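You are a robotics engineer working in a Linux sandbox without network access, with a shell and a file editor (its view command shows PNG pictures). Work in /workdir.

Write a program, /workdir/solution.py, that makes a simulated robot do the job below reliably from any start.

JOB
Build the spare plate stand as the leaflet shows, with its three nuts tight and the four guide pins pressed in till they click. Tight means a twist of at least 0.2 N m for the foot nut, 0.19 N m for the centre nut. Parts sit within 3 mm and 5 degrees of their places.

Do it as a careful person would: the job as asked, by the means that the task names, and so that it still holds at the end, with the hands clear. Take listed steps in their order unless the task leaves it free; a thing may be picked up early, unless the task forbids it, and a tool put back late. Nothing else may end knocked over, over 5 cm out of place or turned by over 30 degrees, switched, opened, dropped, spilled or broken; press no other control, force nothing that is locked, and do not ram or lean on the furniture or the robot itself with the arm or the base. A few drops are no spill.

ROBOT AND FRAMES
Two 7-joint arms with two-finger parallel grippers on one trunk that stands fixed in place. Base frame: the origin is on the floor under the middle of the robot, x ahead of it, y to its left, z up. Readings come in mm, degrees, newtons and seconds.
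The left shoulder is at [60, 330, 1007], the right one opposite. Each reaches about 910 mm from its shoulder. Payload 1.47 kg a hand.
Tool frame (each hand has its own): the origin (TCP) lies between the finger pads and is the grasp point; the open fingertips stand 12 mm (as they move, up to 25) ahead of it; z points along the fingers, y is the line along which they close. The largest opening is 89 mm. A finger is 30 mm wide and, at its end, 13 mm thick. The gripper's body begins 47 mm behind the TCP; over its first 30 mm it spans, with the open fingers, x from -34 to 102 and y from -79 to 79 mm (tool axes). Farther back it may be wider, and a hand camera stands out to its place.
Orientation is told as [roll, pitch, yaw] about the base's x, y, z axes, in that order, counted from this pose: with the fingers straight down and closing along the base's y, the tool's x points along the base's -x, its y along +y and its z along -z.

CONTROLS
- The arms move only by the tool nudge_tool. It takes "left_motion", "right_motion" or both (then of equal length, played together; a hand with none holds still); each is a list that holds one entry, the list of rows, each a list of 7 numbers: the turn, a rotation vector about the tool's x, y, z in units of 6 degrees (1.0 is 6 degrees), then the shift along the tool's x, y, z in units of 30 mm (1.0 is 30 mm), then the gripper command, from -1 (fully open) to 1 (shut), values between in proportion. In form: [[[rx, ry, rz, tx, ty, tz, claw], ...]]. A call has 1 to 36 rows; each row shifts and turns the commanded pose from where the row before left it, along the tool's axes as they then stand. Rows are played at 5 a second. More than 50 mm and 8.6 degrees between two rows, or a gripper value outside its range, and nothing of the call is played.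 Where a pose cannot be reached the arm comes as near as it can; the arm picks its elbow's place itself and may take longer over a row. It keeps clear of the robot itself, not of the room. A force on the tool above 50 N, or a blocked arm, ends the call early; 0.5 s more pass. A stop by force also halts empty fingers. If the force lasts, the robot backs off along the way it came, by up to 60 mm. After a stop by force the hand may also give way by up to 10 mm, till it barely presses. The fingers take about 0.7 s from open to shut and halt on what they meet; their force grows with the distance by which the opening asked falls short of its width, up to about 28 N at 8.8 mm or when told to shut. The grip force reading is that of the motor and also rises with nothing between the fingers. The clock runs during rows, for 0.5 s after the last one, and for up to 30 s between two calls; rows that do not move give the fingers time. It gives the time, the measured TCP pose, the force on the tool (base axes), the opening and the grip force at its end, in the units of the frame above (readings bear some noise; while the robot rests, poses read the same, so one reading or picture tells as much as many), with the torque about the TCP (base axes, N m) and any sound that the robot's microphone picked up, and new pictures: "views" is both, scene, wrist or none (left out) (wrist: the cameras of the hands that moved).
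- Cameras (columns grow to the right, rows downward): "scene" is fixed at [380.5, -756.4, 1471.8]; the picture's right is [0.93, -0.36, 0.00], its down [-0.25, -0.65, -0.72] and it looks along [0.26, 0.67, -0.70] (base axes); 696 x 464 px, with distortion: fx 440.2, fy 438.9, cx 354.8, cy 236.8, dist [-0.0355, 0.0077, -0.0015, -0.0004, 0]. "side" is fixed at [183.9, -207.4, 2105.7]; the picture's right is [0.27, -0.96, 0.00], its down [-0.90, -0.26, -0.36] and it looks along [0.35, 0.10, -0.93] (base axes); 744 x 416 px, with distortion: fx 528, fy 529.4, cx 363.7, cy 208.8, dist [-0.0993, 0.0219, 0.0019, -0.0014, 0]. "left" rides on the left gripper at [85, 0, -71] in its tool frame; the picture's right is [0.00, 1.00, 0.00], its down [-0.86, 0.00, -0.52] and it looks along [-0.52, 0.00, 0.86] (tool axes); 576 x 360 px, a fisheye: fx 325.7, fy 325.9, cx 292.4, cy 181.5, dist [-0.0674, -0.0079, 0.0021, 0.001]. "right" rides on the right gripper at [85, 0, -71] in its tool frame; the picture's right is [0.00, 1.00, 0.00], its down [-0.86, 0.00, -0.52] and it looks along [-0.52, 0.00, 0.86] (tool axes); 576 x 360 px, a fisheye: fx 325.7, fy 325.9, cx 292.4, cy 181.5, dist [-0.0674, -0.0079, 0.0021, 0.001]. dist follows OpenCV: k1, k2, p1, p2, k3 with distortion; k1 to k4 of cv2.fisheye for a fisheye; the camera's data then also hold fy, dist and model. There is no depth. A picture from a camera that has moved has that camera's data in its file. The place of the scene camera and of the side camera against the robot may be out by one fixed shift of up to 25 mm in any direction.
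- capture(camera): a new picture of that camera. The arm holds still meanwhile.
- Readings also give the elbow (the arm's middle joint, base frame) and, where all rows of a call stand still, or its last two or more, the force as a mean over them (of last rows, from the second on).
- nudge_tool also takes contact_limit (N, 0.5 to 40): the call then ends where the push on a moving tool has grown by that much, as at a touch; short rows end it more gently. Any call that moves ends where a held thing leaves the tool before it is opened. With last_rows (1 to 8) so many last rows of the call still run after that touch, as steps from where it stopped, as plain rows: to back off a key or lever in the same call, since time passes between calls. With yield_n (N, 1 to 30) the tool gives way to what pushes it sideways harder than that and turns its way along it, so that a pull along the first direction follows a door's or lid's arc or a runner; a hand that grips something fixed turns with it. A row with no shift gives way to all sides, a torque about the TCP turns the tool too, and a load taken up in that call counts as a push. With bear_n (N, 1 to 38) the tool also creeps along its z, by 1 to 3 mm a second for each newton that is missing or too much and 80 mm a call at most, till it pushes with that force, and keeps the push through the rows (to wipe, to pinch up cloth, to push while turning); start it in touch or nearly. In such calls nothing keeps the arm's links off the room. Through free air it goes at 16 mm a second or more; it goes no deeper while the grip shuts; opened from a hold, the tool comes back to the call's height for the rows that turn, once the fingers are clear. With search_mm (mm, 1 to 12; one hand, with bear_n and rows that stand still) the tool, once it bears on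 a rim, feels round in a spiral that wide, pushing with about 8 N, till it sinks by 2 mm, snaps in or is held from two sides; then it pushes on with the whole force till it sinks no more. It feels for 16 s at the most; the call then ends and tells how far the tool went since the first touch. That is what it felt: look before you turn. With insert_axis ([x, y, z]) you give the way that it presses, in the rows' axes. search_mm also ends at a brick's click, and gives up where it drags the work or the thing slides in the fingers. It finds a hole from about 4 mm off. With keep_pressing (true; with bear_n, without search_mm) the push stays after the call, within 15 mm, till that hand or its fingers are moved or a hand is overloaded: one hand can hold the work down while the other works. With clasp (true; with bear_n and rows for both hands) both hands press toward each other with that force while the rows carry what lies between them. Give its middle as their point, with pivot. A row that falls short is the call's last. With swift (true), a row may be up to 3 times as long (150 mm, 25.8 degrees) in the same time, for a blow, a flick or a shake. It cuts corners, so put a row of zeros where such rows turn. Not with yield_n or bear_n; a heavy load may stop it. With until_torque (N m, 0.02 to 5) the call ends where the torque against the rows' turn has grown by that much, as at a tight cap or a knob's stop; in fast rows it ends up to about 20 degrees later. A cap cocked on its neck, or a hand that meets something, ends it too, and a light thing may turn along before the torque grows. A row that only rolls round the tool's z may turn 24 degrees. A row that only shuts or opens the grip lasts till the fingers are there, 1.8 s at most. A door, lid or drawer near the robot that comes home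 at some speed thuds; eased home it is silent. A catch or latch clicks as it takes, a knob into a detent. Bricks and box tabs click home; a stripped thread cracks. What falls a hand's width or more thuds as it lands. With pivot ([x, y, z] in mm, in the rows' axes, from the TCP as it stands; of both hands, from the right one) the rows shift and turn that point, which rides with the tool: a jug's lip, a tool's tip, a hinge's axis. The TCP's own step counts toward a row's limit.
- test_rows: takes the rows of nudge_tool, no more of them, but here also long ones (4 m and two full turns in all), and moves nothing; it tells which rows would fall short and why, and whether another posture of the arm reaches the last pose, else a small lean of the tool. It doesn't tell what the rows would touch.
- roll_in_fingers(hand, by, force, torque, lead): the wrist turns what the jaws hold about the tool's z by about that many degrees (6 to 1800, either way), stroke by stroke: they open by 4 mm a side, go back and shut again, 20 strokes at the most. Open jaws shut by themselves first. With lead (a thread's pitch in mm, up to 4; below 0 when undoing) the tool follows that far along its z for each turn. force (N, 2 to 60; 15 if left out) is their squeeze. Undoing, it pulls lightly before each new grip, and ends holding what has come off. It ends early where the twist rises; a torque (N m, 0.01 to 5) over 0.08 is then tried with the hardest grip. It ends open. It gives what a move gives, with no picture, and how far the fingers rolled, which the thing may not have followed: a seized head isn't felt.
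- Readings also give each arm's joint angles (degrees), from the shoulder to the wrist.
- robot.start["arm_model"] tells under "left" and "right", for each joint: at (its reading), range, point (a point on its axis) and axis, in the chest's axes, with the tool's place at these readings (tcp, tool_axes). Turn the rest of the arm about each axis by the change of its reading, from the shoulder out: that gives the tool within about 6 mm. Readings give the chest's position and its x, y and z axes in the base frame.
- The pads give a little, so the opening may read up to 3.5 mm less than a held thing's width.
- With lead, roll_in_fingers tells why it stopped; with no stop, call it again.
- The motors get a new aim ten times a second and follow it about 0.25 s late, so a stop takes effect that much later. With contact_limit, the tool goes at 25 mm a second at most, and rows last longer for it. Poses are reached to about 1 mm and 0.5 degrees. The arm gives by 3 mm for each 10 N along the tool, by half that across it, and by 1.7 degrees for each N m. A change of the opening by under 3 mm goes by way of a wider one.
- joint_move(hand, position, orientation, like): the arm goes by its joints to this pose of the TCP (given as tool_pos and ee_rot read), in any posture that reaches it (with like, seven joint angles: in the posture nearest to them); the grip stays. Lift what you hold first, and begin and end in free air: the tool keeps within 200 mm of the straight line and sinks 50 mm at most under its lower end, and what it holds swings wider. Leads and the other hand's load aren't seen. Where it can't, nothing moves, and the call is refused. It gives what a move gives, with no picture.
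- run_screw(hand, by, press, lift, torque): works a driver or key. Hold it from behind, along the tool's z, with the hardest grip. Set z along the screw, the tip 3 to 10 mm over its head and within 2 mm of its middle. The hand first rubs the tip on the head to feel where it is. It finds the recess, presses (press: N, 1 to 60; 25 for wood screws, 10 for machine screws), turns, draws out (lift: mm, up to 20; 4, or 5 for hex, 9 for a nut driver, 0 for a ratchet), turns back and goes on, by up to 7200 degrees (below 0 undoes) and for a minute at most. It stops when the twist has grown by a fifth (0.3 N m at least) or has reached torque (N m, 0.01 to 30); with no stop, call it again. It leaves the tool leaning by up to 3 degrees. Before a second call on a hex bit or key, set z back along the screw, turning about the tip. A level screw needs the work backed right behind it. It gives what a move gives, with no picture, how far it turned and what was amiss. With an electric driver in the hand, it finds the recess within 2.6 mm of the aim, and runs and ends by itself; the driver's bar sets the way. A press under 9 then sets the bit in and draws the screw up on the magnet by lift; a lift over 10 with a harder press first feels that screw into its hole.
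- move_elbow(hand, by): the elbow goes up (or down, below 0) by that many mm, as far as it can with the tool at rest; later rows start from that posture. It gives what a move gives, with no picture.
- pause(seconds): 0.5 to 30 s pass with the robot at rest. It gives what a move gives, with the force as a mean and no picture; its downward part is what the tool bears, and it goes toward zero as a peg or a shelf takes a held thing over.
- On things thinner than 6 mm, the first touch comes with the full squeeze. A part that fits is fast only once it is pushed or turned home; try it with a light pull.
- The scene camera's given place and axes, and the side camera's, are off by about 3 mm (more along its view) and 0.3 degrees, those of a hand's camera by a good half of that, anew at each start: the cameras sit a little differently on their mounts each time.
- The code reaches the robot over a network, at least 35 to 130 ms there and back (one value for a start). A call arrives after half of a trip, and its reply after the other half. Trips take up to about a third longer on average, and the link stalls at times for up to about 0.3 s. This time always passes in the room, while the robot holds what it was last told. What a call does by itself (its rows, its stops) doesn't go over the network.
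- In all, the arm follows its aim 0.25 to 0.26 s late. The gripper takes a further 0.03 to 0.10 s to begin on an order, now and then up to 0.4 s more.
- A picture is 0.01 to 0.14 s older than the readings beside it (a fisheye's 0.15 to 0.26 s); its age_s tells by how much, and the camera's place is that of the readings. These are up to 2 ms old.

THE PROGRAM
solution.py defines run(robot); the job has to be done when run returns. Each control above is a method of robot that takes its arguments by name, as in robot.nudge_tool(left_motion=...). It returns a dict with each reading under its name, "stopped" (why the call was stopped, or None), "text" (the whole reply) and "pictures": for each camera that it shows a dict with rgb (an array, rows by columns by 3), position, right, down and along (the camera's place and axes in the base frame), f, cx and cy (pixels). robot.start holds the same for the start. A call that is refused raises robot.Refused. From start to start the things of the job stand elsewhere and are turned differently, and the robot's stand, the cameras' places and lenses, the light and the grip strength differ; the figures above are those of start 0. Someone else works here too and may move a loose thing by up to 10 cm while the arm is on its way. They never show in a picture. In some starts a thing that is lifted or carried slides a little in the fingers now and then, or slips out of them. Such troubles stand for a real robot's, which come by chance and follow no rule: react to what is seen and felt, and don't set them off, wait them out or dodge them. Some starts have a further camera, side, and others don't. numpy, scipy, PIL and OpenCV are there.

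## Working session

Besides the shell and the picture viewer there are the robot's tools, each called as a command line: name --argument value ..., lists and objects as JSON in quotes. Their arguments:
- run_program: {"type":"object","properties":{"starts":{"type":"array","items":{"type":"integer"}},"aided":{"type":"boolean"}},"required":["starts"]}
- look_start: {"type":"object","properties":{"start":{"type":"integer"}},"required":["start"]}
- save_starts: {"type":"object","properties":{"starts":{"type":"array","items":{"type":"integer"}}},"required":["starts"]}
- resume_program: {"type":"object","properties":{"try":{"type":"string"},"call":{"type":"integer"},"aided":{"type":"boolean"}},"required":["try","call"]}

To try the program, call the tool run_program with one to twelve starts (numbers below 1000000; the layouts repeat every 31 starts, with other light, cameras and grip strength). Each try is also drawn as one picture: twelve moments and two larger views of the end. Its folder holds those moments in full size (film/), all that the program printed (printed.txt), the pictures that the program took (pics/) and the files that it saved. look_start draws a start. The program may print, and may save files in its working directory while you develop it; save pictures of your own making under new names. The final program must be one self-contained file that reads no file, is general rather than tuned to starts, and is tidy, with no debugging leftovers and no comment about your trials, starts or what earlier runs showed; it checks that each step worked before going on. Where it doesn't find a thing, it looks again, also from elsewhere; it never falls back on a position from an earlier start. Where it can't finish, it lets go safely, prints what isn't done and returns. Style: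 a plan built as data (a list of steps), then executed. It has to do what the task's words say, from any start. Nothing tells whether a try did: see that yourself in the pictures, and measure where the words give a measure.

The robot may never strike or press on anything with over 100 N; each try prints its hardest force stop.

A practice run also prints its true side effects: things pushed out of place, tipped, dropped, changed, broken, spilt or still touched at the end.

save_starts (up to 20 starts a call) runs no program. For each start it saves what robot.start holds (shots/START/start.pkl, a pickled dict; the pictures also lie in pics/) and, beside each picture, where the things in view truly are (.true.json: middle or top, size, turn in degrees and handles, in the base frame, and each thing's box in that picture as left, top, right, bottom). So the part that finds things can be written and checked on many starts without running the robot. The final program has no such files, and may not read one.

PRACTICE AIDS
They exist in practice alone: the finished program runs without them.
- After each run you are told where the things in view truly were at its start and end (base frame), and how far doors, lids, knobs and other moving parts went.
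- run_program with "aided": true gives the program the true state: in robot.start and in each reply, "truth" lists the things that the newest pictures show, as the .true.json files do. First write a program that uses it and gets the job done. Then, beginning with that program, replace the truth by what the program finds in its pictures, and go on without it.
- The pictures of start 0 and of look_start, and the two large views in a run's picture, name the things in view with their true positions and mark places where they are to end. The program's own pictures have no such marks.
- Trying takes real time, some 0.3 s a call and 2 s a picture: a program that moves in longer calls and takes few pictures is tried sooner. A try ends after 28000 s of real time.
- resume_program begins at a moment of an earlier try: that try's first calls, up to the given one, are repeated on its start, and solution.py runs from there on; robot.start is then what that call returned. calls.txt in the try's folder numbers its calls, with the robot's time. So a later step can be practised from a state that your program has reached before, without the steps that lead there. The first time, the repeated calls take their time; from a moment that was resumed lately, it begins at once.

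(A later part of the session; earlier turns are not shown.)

```bash
cd /workdir; cat dev/src/c_vision.py dev/src/d_arm.py
```

```text
# ---------------------------------------------------------------- pictures

# Log colour against the table's: red over green, blue over green, brightness.
PALETTE = (("table", 0.0, 0.0, -0.1), ("table", 0.02, 0.0, -0.7), ("metal", 0.23, 0.06, 0.1), ("dark", 0.2, 0.13, -0.65),
           ("blue", -0.2, 0.5, -0.3), ("red", 1.2, -0.1, -0.9), ("orange", 0.62, -0.8, 0.0), ("wood", 0.47, -0.25, 0.0))
UNKNOWN = len(PALETTE)
# How many pixels from its expected place an edge is looked for, round by round.
CLOSE, WIDE = (6, 4, 3, 2, 2), (12, 8, 5, 3, 2, 2)


def has_colour(labels, colours):
    return np.array([entry[0] in colours for entry in PALETTE] + [False])[labels]


class View:
    """One picture of a hand camera, with the solids of the hand that may stand in its way."""

    def __init__(self, picture, fingers, mount, offset=0.0):
        axes = np.array([picture["right"], picture["down"], picture["along"]], float).T
        self.given = frame(np.add(picture["position"], offset))
        self.given[:3, :3] = Rotation.from_matrix(axes).as_matrix()
        self.focal, self.middle = np.array([picture["f"], picture["fy"]]), np.array([picture["cx"], picture["cy"]])
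        self.lens = np.append(np.array(picture["dist"])[::-1], 1)
        self.fingers, self.mount = fingers, mount
        self.image = np.sqrt(np.asarray(picture["rgb"], np.float32) + 4)
        self.size = np.array(self.image.shape[1::-1])
        self.labels = self.classify(picture["rgb"])
        self.labels[~self.holds(np.indices(self.size).T, 0)] = UNKNOWN
        self.labels[self.covered_by(fingers)] = UNKNOWN

    @property
    def pose(self):
        return self.given @ self.mount

    @staticmethod
    def classify(rgb):
        red, green, blue = cv2.split(np.log(cv2.GaussianBlur(np.asarray(rgb, np.float32), (0, 0), 0.7) + 4))
        colour = np.stack([red - green, blue - green, green], -1)
        table = (np.abs(colour[..., 0] + 0.22) < 0.11) & (np.abs(colour[..., 1] + 0.14) < 0.12) & (green > 4)
        colour -= np.median(colour[table], axis=0) if table.sum() > 500 else (-0.2, -0.14, 4.9)
        return np.argmin([norm((colour - entry[1:]) * (1, 1, 0.25), axis=-1) for entry in PALETTE], axis=0).astype(np.uint8)

    def project(self, points):
        pose = self.pose
        seen = (points - pose[:3, 3]) @ pose[:3, :3]
        radius = np.hypot(seen[..., 0], seen[..., 1]) + 1e-9
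        angle = np.minimum(np.arctan2(radius, seen[..., 2]), 1.4)
        return seen[..., :2] * (angle * np.polyval(self.lens, angle ** 2) / radius)[..., None] * self.focal + self.middle

    def holds(self, pixels, border=4):
        return ((pixels > border) & (pixels < self.size - 1 - border)).all(axis=-1) & (norm(pixels - self.middle, axis=-1) < 310)

    def covered_by(self, solids, margin=2):
        covered = np.zeros_like(self.labels)
        for solid in solids:
            cv2.fillConvexPoly(covered, cv2.convexHull(np.round(self.project(solid.rims(15)[:, 0])).astype(np.int32)), 1)
        return cv2.dilate(covered, np.ones((2 * margin + 1,) * 2, np.uint8)) > 0

    def overlap(self, kind, pose, region):
        """How well a thing at a pose covers the pixels of its colours within a region of the picture, from 0 to 1."""
        covered = self.covered_by(kind.solids.at(pose), 0) & (self.labels != UNKNOWN)
        coloured = has_colour(self.labels, kind.colours) & (region | covered)
        return (covered & coloured).sum() / max((covered | coloured).sum(), 1)

    def shows(self, points, solids):
        """For each point, whether it is in the picture and hidden by neither the fingers nor the solids."""
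        return self.holds(self.project(points)) & ~(solids + self.fingers).hides(self.pose[:3, 3], points)

    def sample(self, pixels):
        return cv2.remap(self.image, pixels.astype(np.float32), None, cv2.INTER_CUBIC, borderMode=cv2.BORDER_REPLICATE)

    def find_edges(self, pixels, normals, reach):
        """For each pixel, the offset along its normal to the nearest clear edge, and that edge's contrast."""
        offsets = np.arange(-reach - 1.5, reach + 1.6, 0.5)
        line = pixels[:, None] + offsets[:, None] * normals[:, None]
        sideways = normals[:, None, ::-1] * (1, -1)
        profile = sum(self.sample(line + side * sideways) for side in (-1, 0, 1)) / 3
        slope = norm(profile[:, 4:] - profile[:, :-4], axis=2)
        before, here, after = slope[:, :-2], slope[:, 1:-1], slope[:, 2:]
        peaks = np.where((here >= before) & (here > after), here, 0)
        best = np.argmax(np.minimum(peaks, 2.5) * np.exp(-(offsets[3:-3] / reach) ** 2), axis=1)
        before, here, after, contrast = (a[np.arange(len(best)), best] for a in (before, here, after, peaks))
        return offsets[3:-3][best] + np.clip(0.25 * (after - before) / (2 * here - before - after + 1e-6), -0.5, 0.5), contrast


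def outline(kind, pose, view, others):
    """The points of a thing's edges that a view shows, and their directions, in the thing's frame."""
    eye = apply(inv(pose), view.pose[:3, 3])
    places, one, two = kind.edges.transpose(1, 0, 2)
    rows = [(places, np.cross(one, two), one + two)]
    for solid in kind.solids:
        seen_from, (radius, _, half) = solid.local([eye])[0, 0], solid.halves[0]
        distance = norm(seen_from[:2])
        if solid.rounds[0] and distance > 2 * radius:
            for side in (1, -1):
                facing = solid.poses[0] @ frame(yaw=heading(seen_from) + side * math.degrees(math.acos(radius / distance)))
                line = apply(facing, [(radius, 0, along) for along in np.arange(1 - half, half, 2)])
                rows.append((line, *(np.tile(facing[:3, axis], (len(line), 1)) for axis in (2, 0))))
    places, directions, outward = (np.concatenate(column) for column in zip(*rows))
    keep = view.shows(apply(pose, places + (0.3 + kind.bevel) * outward), kind.solids.at(pose) + others)
    keep &= kind.faint.distance(places) > 0
    return places[keep], directions[keep]


def align(kind, views, others, place, freedom, reaches):
    """Finds the amounts for which the thing's edges, set out by place(amounts), meet those in the views.

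    Returns the amounts and the share of the expected edge points that the views confirm.
    """
    freedom = np.array(freedom, float)
    amounts, support = np.zeros(len(freedom)), 0.0
    for reach in reaches:
        pose, sightings = place(amounts), []
        for view in views:
            points, directions = outline(kind, pose, view, others)
            if len(points):
                pixels = view.project(apply(pose, points))
                normals = (view.project(apply(pose, points + directions)) - pixels)[:, ::-1] * (1, -1)
                normals /= norm(normals, axis=1, keepdims=True) + 1e-9
                offsets, contrast = view.find_edges(pixels, normals, reach)
                sightings.append((view, points, normals, (pixels * normals).sum(axis=1) + offsets, contrast))
        if sum(len(s[1]) for s in sightings) < 12:
            return amounts, 0.0
        contrast = np.concatenate([s[4] for s in sightings])

        def errors(trial):
            pose = place(trial)
            return np.concatenate([(view.project(apply(pose, points)) * normals).sum(axis=1) - edge
                                   for view, points, normals, edge, _ in sightings])

        error = errors(amounts)
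        slopes = np.array([(errors(amounts + step) - error) * 100 for step in np.diag(freedom) / 100]).T
        change = np.zeros(len(freedom))
        for _ in range(6):
            weight = np.clip(contrast - 0.2, 0, 1) / (1 + ((error + slopes @ change) / (0.3 * reach)) ** 2)
            change = -np.linalg.solve(slopes.T @ (weight[:, None] * slopes) + 4 * np.eye(len(freedom)),
                                      slopes.T @ (weight * error) + 4 * amounts / (freedom + 1e-9))
        amounts = amounts + change * freedom
        support = np.mean((np.abs(error + slopes @ change) < 1.2) & (contrast > 0.35))
    return amounts, support


def refine(kind, pose, views, others, freedom, reaches, pivot=None):
    """Fits a thing's pose to the views. Freedom is how far it may shift and turn in the pivot's frame."""
    pivot = frame(pose[:3, 3], heading(pose[:3, 0])) if pivot is None else pivot
    inside = inv(pivot) @ pose

    def place(amounts):
        return pivot @ twist(amounts) @ inside

    amounts, support = align(kind, views, others, place, freedom, reaches)
    return place(amounts), support


def calibrate(pose, views, others):
    """Finds how a camera really sits on its hand from its views of the base. Returns that and the base's pose."""
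    def place(amounts):
        for view in views:
            view.mount = twist(amounts[3:])
        return pose @ frame((amounts[0], amounts[1], 0), amounts[2])

    amounts, support = align(BASE, views, others, place, (10, 10, 3, 2, 2, 2, 0.2, 0.2, 0.2), CLOSE)
    return twist(amounts[3:]), place(amounts), support


class Chart:
    """What the views show over a region of the table, on level planes, with known things left out."""
    CELL = 2.0

    def __init__(self, views, xs, ys):
        self.views, self.labels = views, [view.labels.copy() for view in views]
        xs, ys = (low + self.CELL * np.arange(4 * int((high - low) / self.CELL / 4)) for low, high in (xs, ys))
        self.grid = np.stack(np.meshgrid(xs, ys, [0.0]), -1)[:, :, 0]
        self.pixels = {}

    def leave_out(self, thing):
        for view, labels in zip(self.views, self.labels):
            labels[view.covered_by(thing.solids) & has_colour(labels, ("table", *thing.kind.colours))] = UNKNOWN

    def level(self, height):
        """The label that each view gives to each cell of a plane."""
        if height not in self.pixels:
            sparse = cv2.resize(self.grid, None, fx=0.25, fy=0.25) + (0, 0, TABLE + height)
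            self.pixels[height] = [cv2.resize(view.project(sparse).astype(np.float32), None, fx=4, fy=4) for view in self.views]
        return np.array([cv2.remap(labels, pixels, None, cv2.INTER_NEAREST, borderValue=UNKNOWN)
                         for labels, pixels in zip(self.labels, self.pixels[height])])

    def share(self, height, colours):
        """For each cell, the share of the views with one of the colours there, and whether any view shows it."""
        labels = self.level(height)
        known = (labels != UNKNOWN).sum(axis=0)
        wanted = has_colour(labels, colours).sum(axis=0)
        return (wanted / np.maximum(known, 1)).astype(np.float32), known > 0

    def candidates(self, kind, lift, count=3):
        """How well and at which poses a thing, lifted that far off the table, best matches the colours."""
        half = int(kind.radius / self.CELL) + 7
        cells = np.stack(np.meshgrid(*2 * [np.arange(-half, half + 1) * self.CELL], [0.0]), -1).reshape(-1, 3)
        tops = np.zeros(len(cells))
        for height in np.arange(2, kind.height + 1, 2):
            tops[kind.solids.distance(cells + (0, 0, height - 1)) < 0] = height
        filled = (kind.holes.distance(cells + np.outer(tops - 1, (0, 0, 1))) > 0).reshape(2 * half + 1, -1)
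        tops, layers = tops.reshape(filled.shape), []
        for height in np.unique(tops[tops > 0]):
            face, above = np.uint8(tops == height), np.uint8(tops >= height)
            if face.sum() > 0.12 * (tops > 0).sum():
                own, known = self.share(lift + height, kind.colours)
                table = np.minimum(2 * self.share(lift + height, ("table",))[0], 1)
                ring = cv2.dilate(face, np.ones((9, 9))) > cv2.dilate(above, np.ones((3, 3)))
                layers += [(face * filled, np.where(known, own, 0.45), 1.0), (ring, np.where(known, table, 0.5), 0.7)]
        best, best_yaw = np.zeros(self.grid.shape[:2], np.float32), np.zeros(self.grid.shape[:2])
        for yaw in [0.0] if kind.is_round else np.arange(0, 360 / kind.turns, min(12, 200 / half)):
            turn, score = cv2.getRotationMatrix2D((half, half), -float(yaw), 1), 0
            for mask, values, weight in layers:
                mask = cv2.warpAffine(mask.astype(np.float32), turn, mask.shape)
                score = score + weight * cv2.filter2D(values, -1, mask / mask.sum(), borderType=cv2.BORDER_CONSTANT)
            score = score / sum(layer[2] for layer in layers)
            best_yaw[score > best], best = yaw, np.maximum(best, score)
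        for _ in range(count):
            cell = np.unravel_index(best.argmax(), best.shape)
            for flip in (0, 180) if kind.turns == 1 else (0,):
                yield best[cell] - 0.05 * bool(flip), frame(self.grid[cell] + (0, 0, TABLE + lift), best_yaw[cell] + flip)
            best[norm(self.grid - self.grid[cell], axis=-1) < max(0.6 * half * self.CELL, 14)] = 0


# ---------------------------------------------------------------- the arms

FINGERS_DOWN = np.diag([-1.0, 1.0, -1.0, 1.0])
OPEN, EMPTY = 89.0, 3.0
CAMERA, CAMERA_AXIS = np.array([85.0, 0.0, -71.0]), np.array([-0.515, 0.0, 0.857])
PALM = (block((-32, 32), (-53, 53), (-47, -150)) + block((-9, 9), (-86, 86), (-45, -90)) + block((-58, -32), (-18, 18), (-78, -117))
        + block((70, 110), (-16, 16), (-62, -99)) + block((32, 80), (-10, 10), (-85, -135)) + rod(84, (-150, -290))).grown(3)
UPPER_ARM, FOREARM, ELBOW_BENDS, WRIST_BACK, WRIST_OFFSET, LINK_RADIUS = 297.7, 351.2, (10.16, 12.75), 247.0, 76.0, 55.0
FULL_STRETCH = 640.0
GIVE = np.array([0.2, 0.2, 0.3])


def tool(place, yaw=0.0, pitch=0.0, roll=0.0):
    return frame(place, yaw, pitch, roll) @ FINGERS_DOWN


def tool_angles(pose):
    """Yaw, pitch and roll of a tool pose."""
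    return Rotation.from_matrix((pose @ FINGERS_DOWN)[:3, :3]).as_euler("ZYX", degrees=True)


def fingertip(opening):
    """How far the fingertips stand ahead of the TCP."""
    return float(np.interp(opening, (0, 13, 26, 45, 67, 89), (24.3, 25.3, 25.0, 23.5, 19.5, 12.5)))


def fingers(opening):
    tip, inner = fingertip(opening), opening / 2
    return union(block((-half, half), (side * inner, side * (inner + thick)), zs) for side in (1, -1)
                 for half, thick, zs in ((15, 13, (tip, tip - 34)), (15, 21, (tip - 34, tip - 46)), (13, 32, (tip - 46, -50))))


def camera_pose(target, distance, yaw=180.0, pitch=31.0):
    """The tool pose at which its camera looks at a target from a distance; straight down unless told otherwise."""
    return tool(target, yaw, pitch) @ frame(-CAMERA - distance * CAMERA_AXIS)


def side_of(hand):
    return 1 if hand == "left" else -1


def shoulder(hand):
    return np.array([60.0, 330.0 * side_of(hand), 1007.0])


def outward(hand, place):
    """The tool's yaw at which the last joint is in the middle of its range."""
    return 180 + heading(place - shoulder(hand))


class Posture:
    """How an arm stands, elbow up, for each of a list of tool poses."""

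    def __init__(self, hand, poses):
        poses = np.reshape(poses, (-1, 4, 4))
        across, along = poses[:, :3, 0], poses[:, :3, 2]
        hub = poses[:, :3, 3] - WRIST_BACK * along - shoulder(hand)
        forearm = np.column_stack([hub[:, :2], -0.5 * norm(hub[:, :2], axis=1)])

        def dot(a, b):
            return (a * b).sum(axis=1)

        def square_to_tool(vector):
            return vector - dot(vector, along)[:, None] * along

        def pointing(rise):
            return np.column_stack([np.cos(rise) * np.cos(bearing), np.cos(rise) * np.sin(bearing), np.sin(rise)])

        ahead = square_to_tool(hub * (1, 1, 0))
        ahead /= norm(ahead, axis=1, keepdims=True)
        for _ in range(8):
            offset = square_to_tool(forearm)
            offset += np.maximum(0.3 - dot(offset, ahead), 0)[:, None] * ahead
            offset /= norm(offset, axis=1, keepdims=True)
            wrist = hub - WRIST_OFFSET * offset
            self.stretch = norm(wrist, axis=1)
            span = np.clip(self.stretch, 60, UPPER_ARM + FOREARM - 0.01)
            bearing, rise = np.arctan2(wrist[:, 1], wrist[:, 0]), np.arcsin(wrist[:, 2] / self.stretch)
            upper = np.arccos((UPPER_ARM ** 2 + span ** 2 - FOREARM ** 2) / (2 * UPPER_ARM * span))
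            lower = np.arccos((FOREARM ** 2 + span ** 2 - UPPER_ARM ** 2) / (2 * FOREARM * span))
            forearm = pointing(rise - lower - math.radians(ELBOW_BENDS[1]))
        level, hinge, sign = np.cross((0, 0, 1), pointing(0 * rise)), np.cross(offset, along), -side_of(hand)
        self.joints = np.degrees(np.column_stack([
            sign * bearing, np.pi / 2 - rise - upper, 0 * rise, upper + lower,
            sign * np.arctan2(dot(np.cross(level, hinge), forearm), dot(level, hinge)), np.arctan2(dot(forearm, offset), dot(forearm, along)),
            sign * np.arctan2(dot(np.cross(offset, across), along), dot(offset, across))]))
        self.joints += (0, -ELBOW_BENDS[0], 0, sum(ELBOW_BENDS), 0, 0, 0)
        self.links = shoulder(hand) + wrist[:, None] - np.array([0, 60, 120])[:, None] * forearm[:, None]

    @property
    def strain(self):
        """How near the arm is to its limits: 0 at ease, infinite beyond them."""
        _, _, _, elbow, roll, bend, spin = self.joints.T
        used = np.array([(self.stretch - 600) / (FULL_STRETCH - 600), (elbow - 145) / 20, (np.abs(roll) - 60) / 50,
                         (35 - bend) / 55, (bend - 125) / 25, (np.abs(spin) - 100) / 50]).clip(0)
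        return np.where(used.max(axis=0) > 1, np.inf, (used ** 2).sum(axis=0) + np.abs(spin) / 400)


def within_reach(hand, poses):
    """The poses, each drawn toward the shoulder as far as the arm needs."""
    poses = np.array(poses)
    for _ in range(4):
        inward = (shoulder(hand) - poses[:, :3, 3]) * (1, 1, 0)
        excess = np.maximum(Posture(hand, poses).stretch - FULL_STRETCH + 0.5, 0)
        poses[:, :3, 3] += inward * (1.05 * excess / norm(inward, axis=1))[:, None]
    return list(poses)


def line(hand, start, end, step=40.0, turn=7.5):
    """Poses along the straight way from one pose to another, never winding the wrist through its limit."""
    first, last = tool_angles(start), tool_angles(end)
    for angles, pose in ((first, start), (last, end)):
        middle = outward(hand, pose[:3, 3])
        angles[0] = middle + wrap(angles[0] - middle)
    way = end[:3, 3] - start[:3, 3]
    count = max(1, math.ceil(max(norm(way) / step, norm(last - first) / turn)))
    return [tool(start[:3, 3] + way * t, *(first + (last - first) * t)) for t in np.arange(1, count + 1) / count]


class Arm:
    def __init__(self, robot, hand):
        self.robot, self.hand, self.reply = robot, hand, robot.start
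        self.opening, self.mount, self.offset = OPEN, np.eye(4), np.zeros(3)
        self.clicks = 0

    def call(self, control, **arguments):
        try:
            self.reply = getattr(self.robot, control)(**arguments)
        except self.robot.Refused as refusal:
            raise Trouble(f"a move of the {self.hand} arm was refused: {refusal}") from None
        self.clicks += any(sound in self.reply["text"].partition("heard:")[2] for sound in ("snap", "click"))

    def read(self, name):
        return np.array(self.reply[f"{self.hand}_{name}"], float)

    @property
    def pose(self):
        return tool(self.read("tool_pos") + self.offset, *self.read("ee_rot")[::-1])

    @property
    def width(self):
        return float(self.read("gripper_width"))

    @property
    def force(self):
        return self.read("ft_force")

    @property
    def swivel(self):
        """How far the upper arm has turned about itself, away from the posture with the elbow on top."""
        return abs(self.read("joint angles")[2])

    def torque_about(self, point):
        """The torque on the tool about the vertical through a point, in N m."""
        return self.read("torque")[2] + np.cross(self.pose[:3, 3] - point, self.force)[2] / 1000

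    def play(self, poses, openings=None, start=None, **options):
        """Moves through the poses, from the measured one unless told another start. Returns why it was stopped, if it was."""
        openings = openings or [self.opening] * len(poses)
        rows, last = [], self.pose if start is None else start
        lead = line(self.hand, last, poses[0], 45, 8.2)[:-1]
        for pose, opening in zip(lead + list(poses), openings[:1] * len(lead) + openings):
            change, last = inv(last) @ pose, pose
            turn = Rotation.from_matrix(change[:3, :3]).as_rotvec(degrees=True)
            rows.append(np.round([*turn / 6, *change[:3, 3] / 30, np.clip(1 - 2 * opening / OPEN, -1, 1)], 6).tolist())
        for first in range(0, len(rows), 36):
            self.call("nudge_tool", **{f"{self.hand}_motion": [rows[first:first + 36]]}, **options)
            if self.reply["stopped"]:
                break
        self.opening = openings[-1]
        if "left the tool" in (self.reply["stopped"] or ""):
            raise Trouble(f"the part slipped out of the {self.hand} hand")
        if "out of reach" in self.reply["text"] and not self.reply["stopped"] and norm((last - self.pose)[:3, 3]) > 15:
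            raise Trouble(f"the {self.hand} arm falls short of where it should go")
        return self.reply["stopped"]

    def follow(self, poses, openings=None, start=None):
        stopped = self.play(poses, openings, start)
        if stopped:
            raise Trouble(f"the {self.hand} arm was {stopped}")

    def go(self, pose, step=20.0):
        self.follow(line(self.hand, self.pose, pose, step))

    def feel(self, pose, limit, step=15.0):
        """Goes straight toward a pose until the tool meets that much resistance. Returns whether it did."""
        return bool(self.play(line(self.hand, self.pose, pose, step), contact_limit=limit))

    def bear(self, force):
        """Pushes straight down with that force for a moment, giving way sideways."""
        self.play([self.pose] * 8, bear_n=force, yield_n=1, insert_axis=(-self.pose[2, :3]).round(4).tolist())

    def ease(self):
        """Gives way to what pushes on the tool, so that nothing is left under strain."""
        if norm(self.force) > 2.5:
            self.play([shifted(self.pose, self.force * GIVE)])

    def settle(self, pose, tolerance, point=(0, 0, 0)):
        """Goes to a pose nearby, and again while a point that rides with the tool reads too far off."""
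        for _ in range(3):
            if norm((apply(pose, point) - apply(self.pose, point)) * (1, 1, 0.6)) > tolerance or turn_between(pose, self.pose) > 1:
                self.go(pose)

    def grip(self, opening):
        self.play([self.pose], [opening])

    def wait(self, seconds=0.5):
        self.call("pause", seconds=seconds)

    def raise_elbow(self):
        if 30 < self.swivel < 90:
            self.call("move_elbow", hand=self.hand, by=150)

    def swing(self, pose):
        """Goes to a pose through free air by the joints, ending with the elbow up."""
        self.call("joint_move", hand=self.hand, position=pose[:3, 3].tolist(), orientation=tool_angles(pose)[::-1].tolist(),
                  like=Posture(self.hand, pose).joints[0].tolist())

    def look(self):
        self.wait()
        picture = self.robot.capture(camera=self.hand)["pictures"][self.hand]
        return View(picture, fingers(self.width).grown(1.5).at(self.pose), self.mount, self.offset)
```

```bash
cd /workdir; cat dev/src/e_bench.py
```

```text
# ---------------------------------------------------------------- what is where

@dataclass(eq=False)
class Bench:
    """The model of the table and of all things on it."""
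    things: list = field(default_factory=list)
    last_seen: dict = field(default_factory=dict)
    room: Solids = block((200, 1500), (-1500, 1500), (TABLE - 100, TABLE))
    xs: tuple = (200.0, 1150.0)
    ys: tuple = (-850.0, 850.0)

    def all(self, kind, loose=None):
        return [thing for thing in self.things if thing.kind.upright is kind and loose in (None, thing.loose)]

    @property
    def pieces(self):
        """The base and what has been built on it."""
        return [thing for thing in self.things if thing.kind in (BASE, *PARTS) and not thing.loose]

    def missing(self, kinds):
        return [kind for kind in kinds if len(self.all(kind)) < kind.count]

    def forget(self, thing):
        self.things.remove(thing)
        self.last_seen[thing.kind.upright] = np.append(thing.place[:2], TABLE)

    def solids(self, *but):
        return union(thing.solids for thing in self.things if thing not in but)

    def obstacles(self, *but):
        """The room and all things but those named, the loose ones with a margin round them."""
        return self.room + union(thing.solids.grown(2.0 * (thing.loose and thing.kind is not REST))
                                 for thing in self.things if thing not in but)

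    def top_near(self, place):
        """The height of the highest thing within 50 mm of the vertical through a place."""
        points = union(thing.solids for thing in self.things if norm((thing.place - place)[:2]) < thing.kind.radius + 50).skin(8)
        return points[norm(points[:, :2] - place[:2], axis=1) < 50, 2].max(initial=TABLE)

    def measure_room(self, views):
        """Finds the table's edges, the wall behind it and the leaflet's sloping board."""
        chart = Chart(views, self.xs, self.ys)
        table = cv2.morphologyEx(np.uint8(chart.share(0, ("table",))[0] > 0.3), cv2.MORPH_OPEN, np.ones((3, 3)))
        _, regions, stats, _ = cv2.connectedComponentsWithStats(table)
        cells = chart.grid[regions == 1 + stats[1:, cv2.CC_STAT_AREA].argmax()]
        self.xs, self.ys = (tuple(np.percentile(cells[:, axis], (0.2, 99.8))) for axis in (0, 1))
        self.room += block((self.xs[1], self.xs[1] + 200), (-1500, 1500), (0, 2000))
        self.discover(views, [LEAFLET], threshold=1.1)
        for leaflet in self.all(LEAFLET):
            facing = leaflet.pose @ frame(yaw=0 if leaflet.pose[0, 1] > 0 else 180)
            self.things.append(Thing(LEAFLET_BOARD, facing, loose=False))

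    def discover(self, views, kinds, around=None, threshold=1.42, enough=1.7):
        """Looks in the views for the missing things of these kinds, all over the table or near a point. Returns those found."""
        xs, ys = (self.xs[0] - 30, self.xs[1] + 30), (self.ys[0] - 30, self.ys[1] + 30)
        if around is not None:
            xs, ys = ((min(max(low, at - 240), high - 240), max(min(high, at + 240), low + 240)) for (low, high), at in zip((xs, ys), around))
        chart, known = Chart(views, xs, ys), len(self.things)
        for thing in self.things:
            chart.leave_out(thing)
        for kind in kinds:
            while self.missing([kind]) and (thing := self.best_match(chart, kind, threshold, enough)):
                self.things.append(thing)
                chart.leave_out(thing)
        return self.things[known:]

    def ways_to_lie(self, part, views):
        """The kinds and heights as which a part may turn up, each with the doubt that is due to it. One view can tell only the usual."""
        usual = 8 if part is CARRIER else 0
        yield part, usual, 0
        if part in PARTS and len(views) > 1:
            for lift in (0, 8, 18, 175) if self.all(SLIDE, loose=False) else (0, 8, 18):
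                for kind in (part, *FALLEN):
                    if kind.upright is part and (kind, lift) != (part, usual):
                        yield kind, lift, 0.1 if lift else 0.02

    def best_match(self, chart, part, threshold, enough):
        """The thing of this kind that best explains colours and edges, or None if no score passes the threshold."""
        best = None
        for kind, lift, doubt in self.ways_to_lie(part, chart.views):
            for match, pose in chart.candidates(kind, lift):
                for shift in (0, 7, -7) if kind.turns == 1 and match > 0.8 else (0,):
                    if match > 0.6 and match + 1 - doubt > threshold and not (best and threshold > enough):
                        thing = Thing(kind, pose @ frame((shift, 0, 0)), loose=part not in (BASE, LEAFLET))
                        thing.pose, support = self.fit(thing, chart.views, 8)
                        if match + support - doubt > threshold and self.could_lie(thing):
                            best, threshold = thing, match + support - doubt
            if best and threshold > enough - doubt:
                break
        return best

    def could_lie(self, thing):
        """Whether a thing could lie like this, neither inside anything nor in mid-air."""
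        solids, skin = self.solids(), apply(thing.pose, thing.kind.skin)
        is_borne = not thing.is_propped or thing.kind is CARRIER or solids.distance(skin).min() < 5
        return is_borne and skin[:, 2].min() > TABLE - 4 and np.mean(solids.distance(apply(thing.pose, thing.kind.core)) < 0) < 0.15

    def move_stand(self, thing, pose):
        """Takes a new sighting of one piece of the stand for a move of all of it."""
        change = frame(pose[:3, 3] * (1, 1, 0), heading(pose[:3, 0])) @ inv(frame(thing.place * (1, 1, 0), heading(thing.pose[:3, 0])))
        for piece in self.pieces:
            piece.pose = change @ piece.pose
        thing.pose = pose

    def track_stand(self, views):
        """Follows the stand, as a whole, if it has been pushed a little. Returns False if the views should show it and don't."""
        pieces, pose = self.pieces, self.all(BASE)[0].pose
        stand = Thing(Kind("stand", (), *(union(getattr(piece.kind, part).at(inv(pose) @ piece.pose) for piece in pieces)
                                          for part in ("solids", "holes", "faint")), bevel=BASE.bevel), pose)
        others = self.solids(*pieces)
        if sum(len(outline(stand.kind, pose, view, others)[0]) for view in views) < 30:
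            DEV["stand"] = "hidden",
            return True
        found, support = refine(stand.kind, pose, views, others, (2, 2, 0.2, 0.05, 0.05, 1), CLOSE)
        for shift in itertools.product((0, 8, -8), (0, 8, -8), (0,)) if support < 0.55 else ():
            trial = refine(stand.kind, pose @ frame(shift), views, others, (6, 6, 0.2, 0.05, 0.05, 4), WIDE)
            if trial[1] > max(support + 0.05, 0.65):
                found, support = trial
        DEV["stand"] = support, six(inv(pose) @ found)
        if support > 0.45:
            self.move_stand(stand, found)
        return support > 0.45

    def find_stand(self, views):
        """Finds the stand again by its base after it has been moved. Returns whether it could."""
        base, blank = self.all(BASE)[0], Bench()
        for found in blank.discover(views, [BASE], base.place, threshold=1.1):
            self.move_stand(base, min(found.pose, found.pose @ frame(yaw=180), key=lambda pose: turn_between(pose, base.pose)))
        return self.track_stand(views)

    def fit(self, thing, views, slack):
        """The pose of a thing on the table that best meets the views, and how well they confirm it."""
        lean = slack / 2 * thing.is_propped
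        freedom = (slack, slack, lean, lean, lean, 0 if thing.kind.is_round else slack)
        distance = min(norm(view.pose[:3, 3] - thing.place) for view in views)
        first = np.clip(slack * 325 / distance, 6, 14)
        return refine(thing.kind, thing.pose, views, self.solids(thing), freedom, (first, first * 0.6, 3, 2, 2))

    def share(self, thing, view, colours):
        """The share of a thing's upper faces at which a view shows one of the colours; nan if it shows too little of them."""
        points = apply(thing.pose, thing.kind.skin)
        solids = thing.solids
        points = points[(solids.distance(points + (0, 0, 1)) > 0.7) & (solids.distance(points - (0, 0, 1)) <= 0.01)]
        seen = view.shows(points + (0, 0, 0.5), self.solids(thing) + solids)
        if seen.sum() < max(4, 0.3 * len(points)):
            return np.nan
        columns, rows = np.round(view.project(points[seen])).astype(int).T
        return has_colour(view.labels[rows, columns], colours).mean()

    def shows_holes(self, rail, view):
        """Whether a rail that was taken for upright shows the holes of its underside on top."""
        for end in (1, -1):
            points = apply(rail.pose, [(end * x, y, RAIL.height + 0.5) for x, y in ((54, 0), (46, 0), (48, 5), (48, -5))])
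            if view.shows(points, self.solids()).all():
                hole, *around = view.sample(view.project(points)[None])[0].sum(axis=1)
                if hole < 0.8 * min(around):
                    return True
        return False

    def review(self, view):
        """Forgets the loose things that the view shows to have left their places, and looks for them nearby."""
        gone = [thing for thing in self.things
                if thing.loose and norm(thing.place - view.pose[:3, 3]) < 520 and self.share(thing, view, ("table",)) > 0.55]
        for thing in gone:
            self.forget(thing)
        for thing in gone:
            self.discover([view], [thing.kind.upright], thing.place, threshold=1.7)
        return gone
```

```bash
cd /workdir; cat dev/src/f_planner.py
```

```text
# ---------------------------------------------------------------- planning

HOVER = 60.0
SWING = rod(220, (0, 50), pair(178))
LEANS = (0, *(sign * lean for lean in (10, 18, 25, 32, 39, 46, 55, 65) for sign in (1, -1)))


@dataclass(eq=False)
class Grip:
    """A way to hold a part: the tool's pose in the part's frame, and the fingers' gap while holding and when open."""
    pose: np.ndarray
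    width: float
    opening: float
    cost: float


def grips(width, floors, offsets=(0,), yaw=0, slack=(12, 6), cost=0.0):
    """Grips across one pair of faces, leaning about the line of closing, with the fingers' lowest corner at a floor."""
    found = []
    for (rank, floor), offset, pitch, gap in itertools.product(enumerate(floors), offsets, LEANS, slack):
        lean, side = abs(pitch), 1 if pitch < 0 else -1
        pose = tool((0, 0, 0), 0, pitch)
        corner = np.array([offset - side * 15 * (1 - lean / 45), 0, floor])
        pose[:3, 3] = corner - pose[:3, :3] @ (15 * side, 0, fingertip(width))
        found.append(Grip(frame(yaw=yaw) @ pose, width, min(width + gap, OPEN),
                          cost + (lean / (25 if pitch > 0 else 19)) ** 2 + abs(offset) / 40 + 0.6 * rank + 0.5 * (gap < 10)))
    return found


def both_ways(width, floors, offsets, yaw=0, **options):
    """Grips with the camera on either side."""
    return grips(width, floors, offsets, yaw, **options) + grips(width, floors, np.negative(offsets), yaw + 180, **options)


ALONG_RAIL = (0, -30, 30, -42, 42)
GRIPS = {
    COLUMN: grips(42, (85, 100)) + grips(80, (104,), yaw=90, slack=(9,), cost=3),
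    SLIDE: grips(43, (57,), (0, -15, 15)) + grips(81, (57,), yaw=90, slack=(8,), cost=4),
    CARRIER: grips(48, (2.0, 4.0), (0, -20, 20)),
    RAIL: grips(18, (2.5, 6), ALONG_RAIL),
    FOOT_NUT: grips(28, (2.5,)) + grips(28, (2.5, 6), (-7, 7), cost=3),
    CENTRE_NUT: grips(26, (3.0,)) + grips(26, (3.0, 5), (-7, 7), cost=3),
    PIN: grips(14, (13, 19), (0, -8, 8)),
    FLAT_COLUMN: both_ways(80, (8, 16), (5, 25), slack=(9,)),
    FLAT_SLIDE: both_ways(80, (8, 16), (16,), slack=(9,)),
    SLIDE_ON_EDGE: both_ways(43, (30, 45), (16,)),
    FOOT_NUT_ON_EDGE: grips(28, (2.5,), (0, -11, 11)) + grips(16, (6, 16), (0, -10, 10), yaw=90, cost=1),
    CENTRE_NUT_ON_EDGE: grips(26, (2.5,), (0, -11, 11)) + grips(12.5, (6, 16), (0, -10, 10), yaw=90, cost=1),
    LYING_PIN: both_ways(14, (2.0,), (0, 5)) + both_ways(39, (2.0,), (0, -11, 11), yaw=90, cost=3),
    RAIL_ON_END: both_ways(18, (65, 85), (15.5,)) + both_ways(18, (95,), (0,)),
    RAIL_ON_SIDE: grips(16, (2.5, 6), ALONG_RAIL),
    RAIL_UPSIDE_DOWN: grips(18, (2.5, 6), ALONG_RAIL),
}


def skew_grips(width, floors, offsets, skews):
    """Grips set askew, whose closing turns a part that lies crosswise at the end of the arm's reach."""
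    found = []
    for skew, side, offset in itertools.product(skews, (1, -1), offsets):
        span = (width + 30 * math.sin(math.radians(skew))) / math.cos(math.radians(skew))
        found += [replace(grip, pose=frame((offset, 0, 0)) @ grip.pose, cost=grip.cost + abs(offset) / 20)
                  for grip in grips(span, floors, yaw=side * skew, slack=(24, 10))]
    return found


SKEW_GRIPS = {SLIDE: skew_grips(43, (48, 57), (0,), (22, 32)),
              **dict.fromkeys(FLAT_RAILS, skew_grips(18, (3,), (0, -30, 30), (30, 45)))}


@dataclass(eq=False)
class Move:
    """One carrying of a part: which hand, how it holds the part, and the part's pose at the end."""
    thing: Thing
    hand: str
    grip: Grip
    held: np.ndarray
    goal: np.ndarray
    cost: float
    purpose: str = "fit"


def symmetries(kind):
    return np.array([frame(yaw=yaw) for yaw in range(0, 360, 360 // kind.turns)])


def room_around(hand, poses, riding, solids, rise=0.0):
    """For each tool pose and each solid, the room left by the palm, the forearm and what else rides with the tool."""
    links = Posture(hand, poses).links
    forearm = solids.distances(links.reshape(-1, 3)).T.reshape(*links.shape[:2], -1).min(axis=1) - LINK_RADIUS
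    return np.minimum((PALM + riding).gaps(poses, solids, rise), forearm)


def crowding(hand, poses, grip, solids, rise, own=Solids()):
    """How tight it is to come down to each pose, close, open and rise again: 0 with room to spare, infinite if impossible."""
    room = np.concatenate([room_around(hand, poses, fingers(grip.opening) + fingers(grip.width + 1), solids, rise),
                           room_around(hand, poses, fingers(grip.opening), own.grown(-0.5), rise)], axis=1)
    return np.where(room.min(axis=1) < 0.6, np.inf, 3 * ((1 - room / 5).clip(0) ** 2).sum(axis=1))


class Options:
    """The costs of holding a part with one hand at each of a set of poses, worked out only as far as needed."""

    def __init__(self, hand, choices, poses, solids, rise, own=Solids()):
        self.hand, self.choices, self.poses, self.rise, self.own = hand, choices, poses, rise, own
        self.solids = solids.near(poses[0, :3, 3], 480)
        self.tools = poses[None] @ np.array([grip.pose for grip in choices])[:, None]
        self.strain = np.maximum(*(Posture(hand, raised(self.tools, by)).strain for by in (0, rise))).reshape(len(choices), -1)

    def best(self, index, limit):
        """The cheapest pose for a grip and its cost, which is infinite if there is none under the limit."""
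        costs = np.where(self.strain[index] < limit, self.strain[index], np.inf)
        possible = np.isfinite(costs)
        if possible.any():
            costs[possible] += crowding(self.hand, self.tools[index, possible], self.choices[index], self.solids, self.rise, self.own)
        return self.poses[costs.argmin()], costs.min()


def plan_carry(bench, thing, goals, rise, limit=30.0):
    """The best way to carry a thing to one of the goals in one go, or None."""
    choices, turns, others, best = GRIPS[thing.kind], symmetries(thing.kind), bench.obstacles(thing), None
    for hand in HANDS:
        picks = Options(hand, choices, thing.pose @ turns, others, HOVER, thing.solids)
        puts = Options(hand, choices, np.concatenate([goal @ turns for goal in goals]), others, rise)
        bounds = np.array([grip.cost for grip in choices]) + picks.strain.min(axis=1) + puts.strain.min(axis=1)
        for index in np.argsort(bounds):
            grip = choices[index]
            if bounds[index] + 2 >= limit:
                break
            end, put_cost = puts.best(index, limit - grip.cost - picks.strain[index].min())
            start, pick_cost = picks.best(index, limit - grip.cost - put_cost)
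            if grip.cost + pick_cost + put_cost < limit:
                limit, turn = grip.cost + pick_cost + put_cost, inv(thing.pose) @ start
                best = Move(thing, hand, grip, turn @ grip.pose, end @ inv(turn), limit)
    return best


def free_poses(bench, thing, kind, count=14):
    """Groups of poses on bare table for the thing as that kind, those with most room and nearest to both arms first."""
    others = bench.solids(thing)
    if kind.height > 50:
        others += SWING.at(bench.all(BASE)[0].pose)
    edge = 30 + kind.radius / 2
    xs, ys = (np.arange(low + edge, high - edge, 20) for low, high in (bench.xs, bench.ys))
    spots = np.stack(np.meshgrid(xs, ys, [TABLE]), -1).reshape(-1, 3)
    room = others.distance(spots + (0, 0, 6)) - kind.radius
    costs = np.max([norm(spots - shoulder(hand), axis=1) for hand in HANDS], axis=0) - 4 * room.clip(max=40)
    for _ in range(count):
        spot = spots[costs.argmin()]
        costs[norm(spots - spot, axis=1) < 50] = np.inf
        poses = np.array([frame(spot, yaw) for yaw in range(0, 360 // kind.turns, 30)])
        poses = poses[kind.solids.gaps(poses, others).min(axis=1) > 12]
        if len(poses):
            yield list(poses)


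def can_lift(bench, thing, limit=50.0):
    return plan_carry(bench, thing, [thing.pose], HOVER, limit)


def plan_staging(bench, thing, works, limit=30.0):
    """The best way to set a thing down elsewhere on the table so that works() then holds, or None."""
    start, best = thing.pose, None
    for poses in free_poses(bench, thing, thing.kind) if can_lift(bench, thing) else ():
        while poses and (move := plan_carry(bench, thing, poses, HOVER, best.cost - 2 if best else limit)):
            thing.pose = move.goal
            best = replace(move, purpose="stage") if works() else best
            thing.pose = start
            poses = [pose for pose in poses if min(turn_between(pose @ turn, move.goal) for turn in symmetries(thing.kind)) > 1]
    return best


def tipping(kind):
    """The frame of the kind that a fallen part becomes, in its present frame."""
    return kind.posture @ inv(kind.becomes.posture)


def plan_tipping(bench, thing, spots, limit):
    """The best way to give a fallen part a quarter turn and set it down, or None. A nut may be let go just above the table."""
    kind, best = thing.kind.becomes, None
    fall = 6 if kind in (FOOT_NUT, CENTRE_NUT) else 0
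    for poses in free_poses(bench, thing, kind, spots):
        goals = [raised(pose @ turn, fall) @ inv(tipping(thing.kind)) for pose in poses for turn in symmetries(kind)]
        best = plan_carry(bench, thing, goals, HOVER, best.cost - 2 if best else limit) or best
    return best and replace(best, purpose="tip")


def plan_clearing(bench, places, works, *but):
    """A way to move aside one loose part near one of the places so that works() then holds, or None."""
    def distance(thing):
        return thing.solids.distance(places).min()

    for thing in sorted(bench.things, key=distance):
        if thing.loose and thing.kind in GRIPS and thing not in but and distance(thing) < 250:
            bench.things.remove(thing)
            helps = works()
            bench.things.append(thing)
            move = helps and plan_staging(bench, thing, works)
            if move:
                return move
    return None


def plan_twist(bench, thing):
    """A skew grip that turns a thing where it lies, or None."""
    choices, best = SKEW_GRIPS.get(thing.kind), None
    swept = rod(2 * thing.kind.radius, (1, 10)).gaps(thing.pose[None], bench.solids(thing))
    for hand in HANDS if choices and swept.min() > 0 else ():
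        picks = Options(hand, choices, thing.pose @ symmetries(thing.kind), bench.obstacles(thing), HOVER, thing.solids)
        for index, grip in enumerate(choices):
            start, cost = picks.best(index, 10)
            if cost + grip.cost < (best.cost if best else np.inf):
                best = Move(thing, hand, grip, inv(thing.pose) @ start @ grip.pose, thing.pose, cost + grip.cost, "twist")
    return best


def plan_righting(bench, thing):
    """The next move toward standing a fallen part up, or None."""
    return (plan_tipping(bench, thing, 14, 16) or plan_staging(bench, thing, lambda: plan_tipping(bench, thing, 2, 14))
            or plan_tipping(bench, thing, 14, 40) or plan_clearing(bench, [thing.place], lambda: can_lift(bench, thing), thing))


def plan_fetching(bench, thing):
    """A move that brings a thing nearer if the hands could not get at it past the finished stand, or None."""
    stand = Thing(FINISHED_STAND, bench.all(BASE)[0].pose, loose=False)
    later = replace(bench, things=[stand] + [other for other in bench.things if not other.loose])
    if can_lift(later, thing, 12):
        return None
    return plan_staging(bench, thing, lambda: can_lift(later, thing, 4)) or plan_twist(bench, thing)


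def plan_move(bench, things, goal, rise):
    """The next move that brings one of the things to the goal or nearer to it, or None."""
    moves = itertools.chain([plan_fitting(bench, [thing for thing in things if not thing.kind.becomes], goal, rise)],
                            (plan_righting(bench, thing) for thing in things if thing.kind.becomes),
                            (plan_twist(bench, thing) for thing in things))
    return next(filter(None, moves), None)


def plan_fitting(bench, things, goal, rise):
    """The best way to carry one of the things to the goal, or a move that makes this easier, or None."""
    best = None
    for thing in sorted(things, key=lambda thing: norm(thing.place - goal[:3, 3])):
        best = plan_carry(bench, thing, [goal], rise, best.cost - 1 if best else 30) or best
    if best and best.cost < (5 if best.thing.kind.height > 50 else 9):
        return best
    for thing in things:
        limit = best.cost - 3 if best else 30

        def works():
            return plan_carry(bench, thing, [goal], rise, limit)

        move = plan_staging(bench, thing, works, limit) or plan_clearing(bench, [thing.place, goal[:3, 3]], works, thing)
        if move:
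            return move
    return best


@dataclass(eq=False)
class Strokes:
    """How a nut is turned: the hand, the grip, the yaws between which it swings and the yaw at which it comes and goes."""
    hand: str
    grip: Grip
    first: float
    last: float
    entry: float


def plan_strokes(bench, kind, seated, *but):
    """The best strokes with which to turn a nut down to its seat, or None."""
    best, best_score = None, -np.inf
    solids = bench.obstacles(*but).near(seated[:3, 3], 400)
    for hand, grip in itertools.product(HANDS, GRIPS[kind]):
        if grip.cost >= 3 or grip.opening < grip.width + 10:
            continue
        yaws = outward(hand, seated[:3, 3]) + np.arange(140, -141, -10)
        poses = np.array([frame(seated[:3, 3], yaw) @ grip.pose for yaw in yaws])
        costs, entries = (Posture(hand, raised(poses, rise)).strain + crowding(hand, poses, grip, solids, rise) for rise in (10, HOVER))
        for first, steps in itertools.product(range(len(yaws)), range(4, 13)):
            run = slice(first, first + steps + 1)
            score = 4 * math.log(steps) - costs[run].max() - entries[run].min() / 2 - grip.cost / 2
            if first + steps < len(yaws) and score > best_score:
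                best, best_score = Strokes(hand, grip, *yaws[run][[0, -1, entries[run].argmin()]]), score
    return best


def legs(pose, top):
    """Ways from a pose up to a height: straight, slanting along the tool, or with a step aside first."""
    rise = top - pose[2, 3]
    yield [pose, raised(pose, rise)]
    yield [pose, shifted(pose, (*(-min(rise, 120) * pose[:2, 2]), rise))]
    for distance, angle in itertools.product((40, 90), range(0, 360, 45)):
        aside = shifted(pose, distance * frame(yaw=angle)[:3, 0])
        yield [pose, aside, raised(aside, rise)]


def route(hand, start, end, riding, solids):
    """A path up, across and down that keeps the hand and what it holds well clear of everything. Low and plain ones come first."""
    ends = np.array([start, end])
    end_room = room_around(hand, ends, riding, solids)
    if end_room[1].min() < -2:
        raise Trouble("there is no room for the hand")

    def best_of(ways, enough):
        best = -np.inf, None, None
        for stops in ways:
            path = [pose for a, b in zip(stops, stops[1:]) if not np.allclose(a, b) for pose in line(hand, a, b, 36)]
            path = np.array(within_reach(hand, path or stops[-1:]))
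            room, away = room_around(hand, path, riding, solids), norm(path[:, :3, 3] - ends[:, None, :3, 3], axis=2)
            needed, wanted = (np.minimum(cap, (end_room[:, None].clip(max=near) - 1 + gain * away[..., None]).min(axis=0))
                              for cap, near, gain in ((6, 3, 0.02), (28, 8, 0.25)))
            score = (room - wanted).min() + 50 * min((room - needed).min(), 0)
            if score > best[0] + 2:
                best = score, stops, list(path)
            if best[0] >= enough:
                break
        return best

    def crossings(enough):
        low = max(start[2, 3], end[2, 3])
        for pull, top in itertools.product((0, 120), np.arange(low, max(low, 1120) + 1, 30)):
            up, down = (best_of(legs(pose, top), enough)[1] for pose in (start, end))
            yield up + [shifted(leg[-1], (-pull, 0, 0)) for leg in (up, down)] + down[::-1]

    score, _, path = best_of(crossings(-12), -2)
    if score < -150:
        raise Trouble("there is no clear path")
    return path
```

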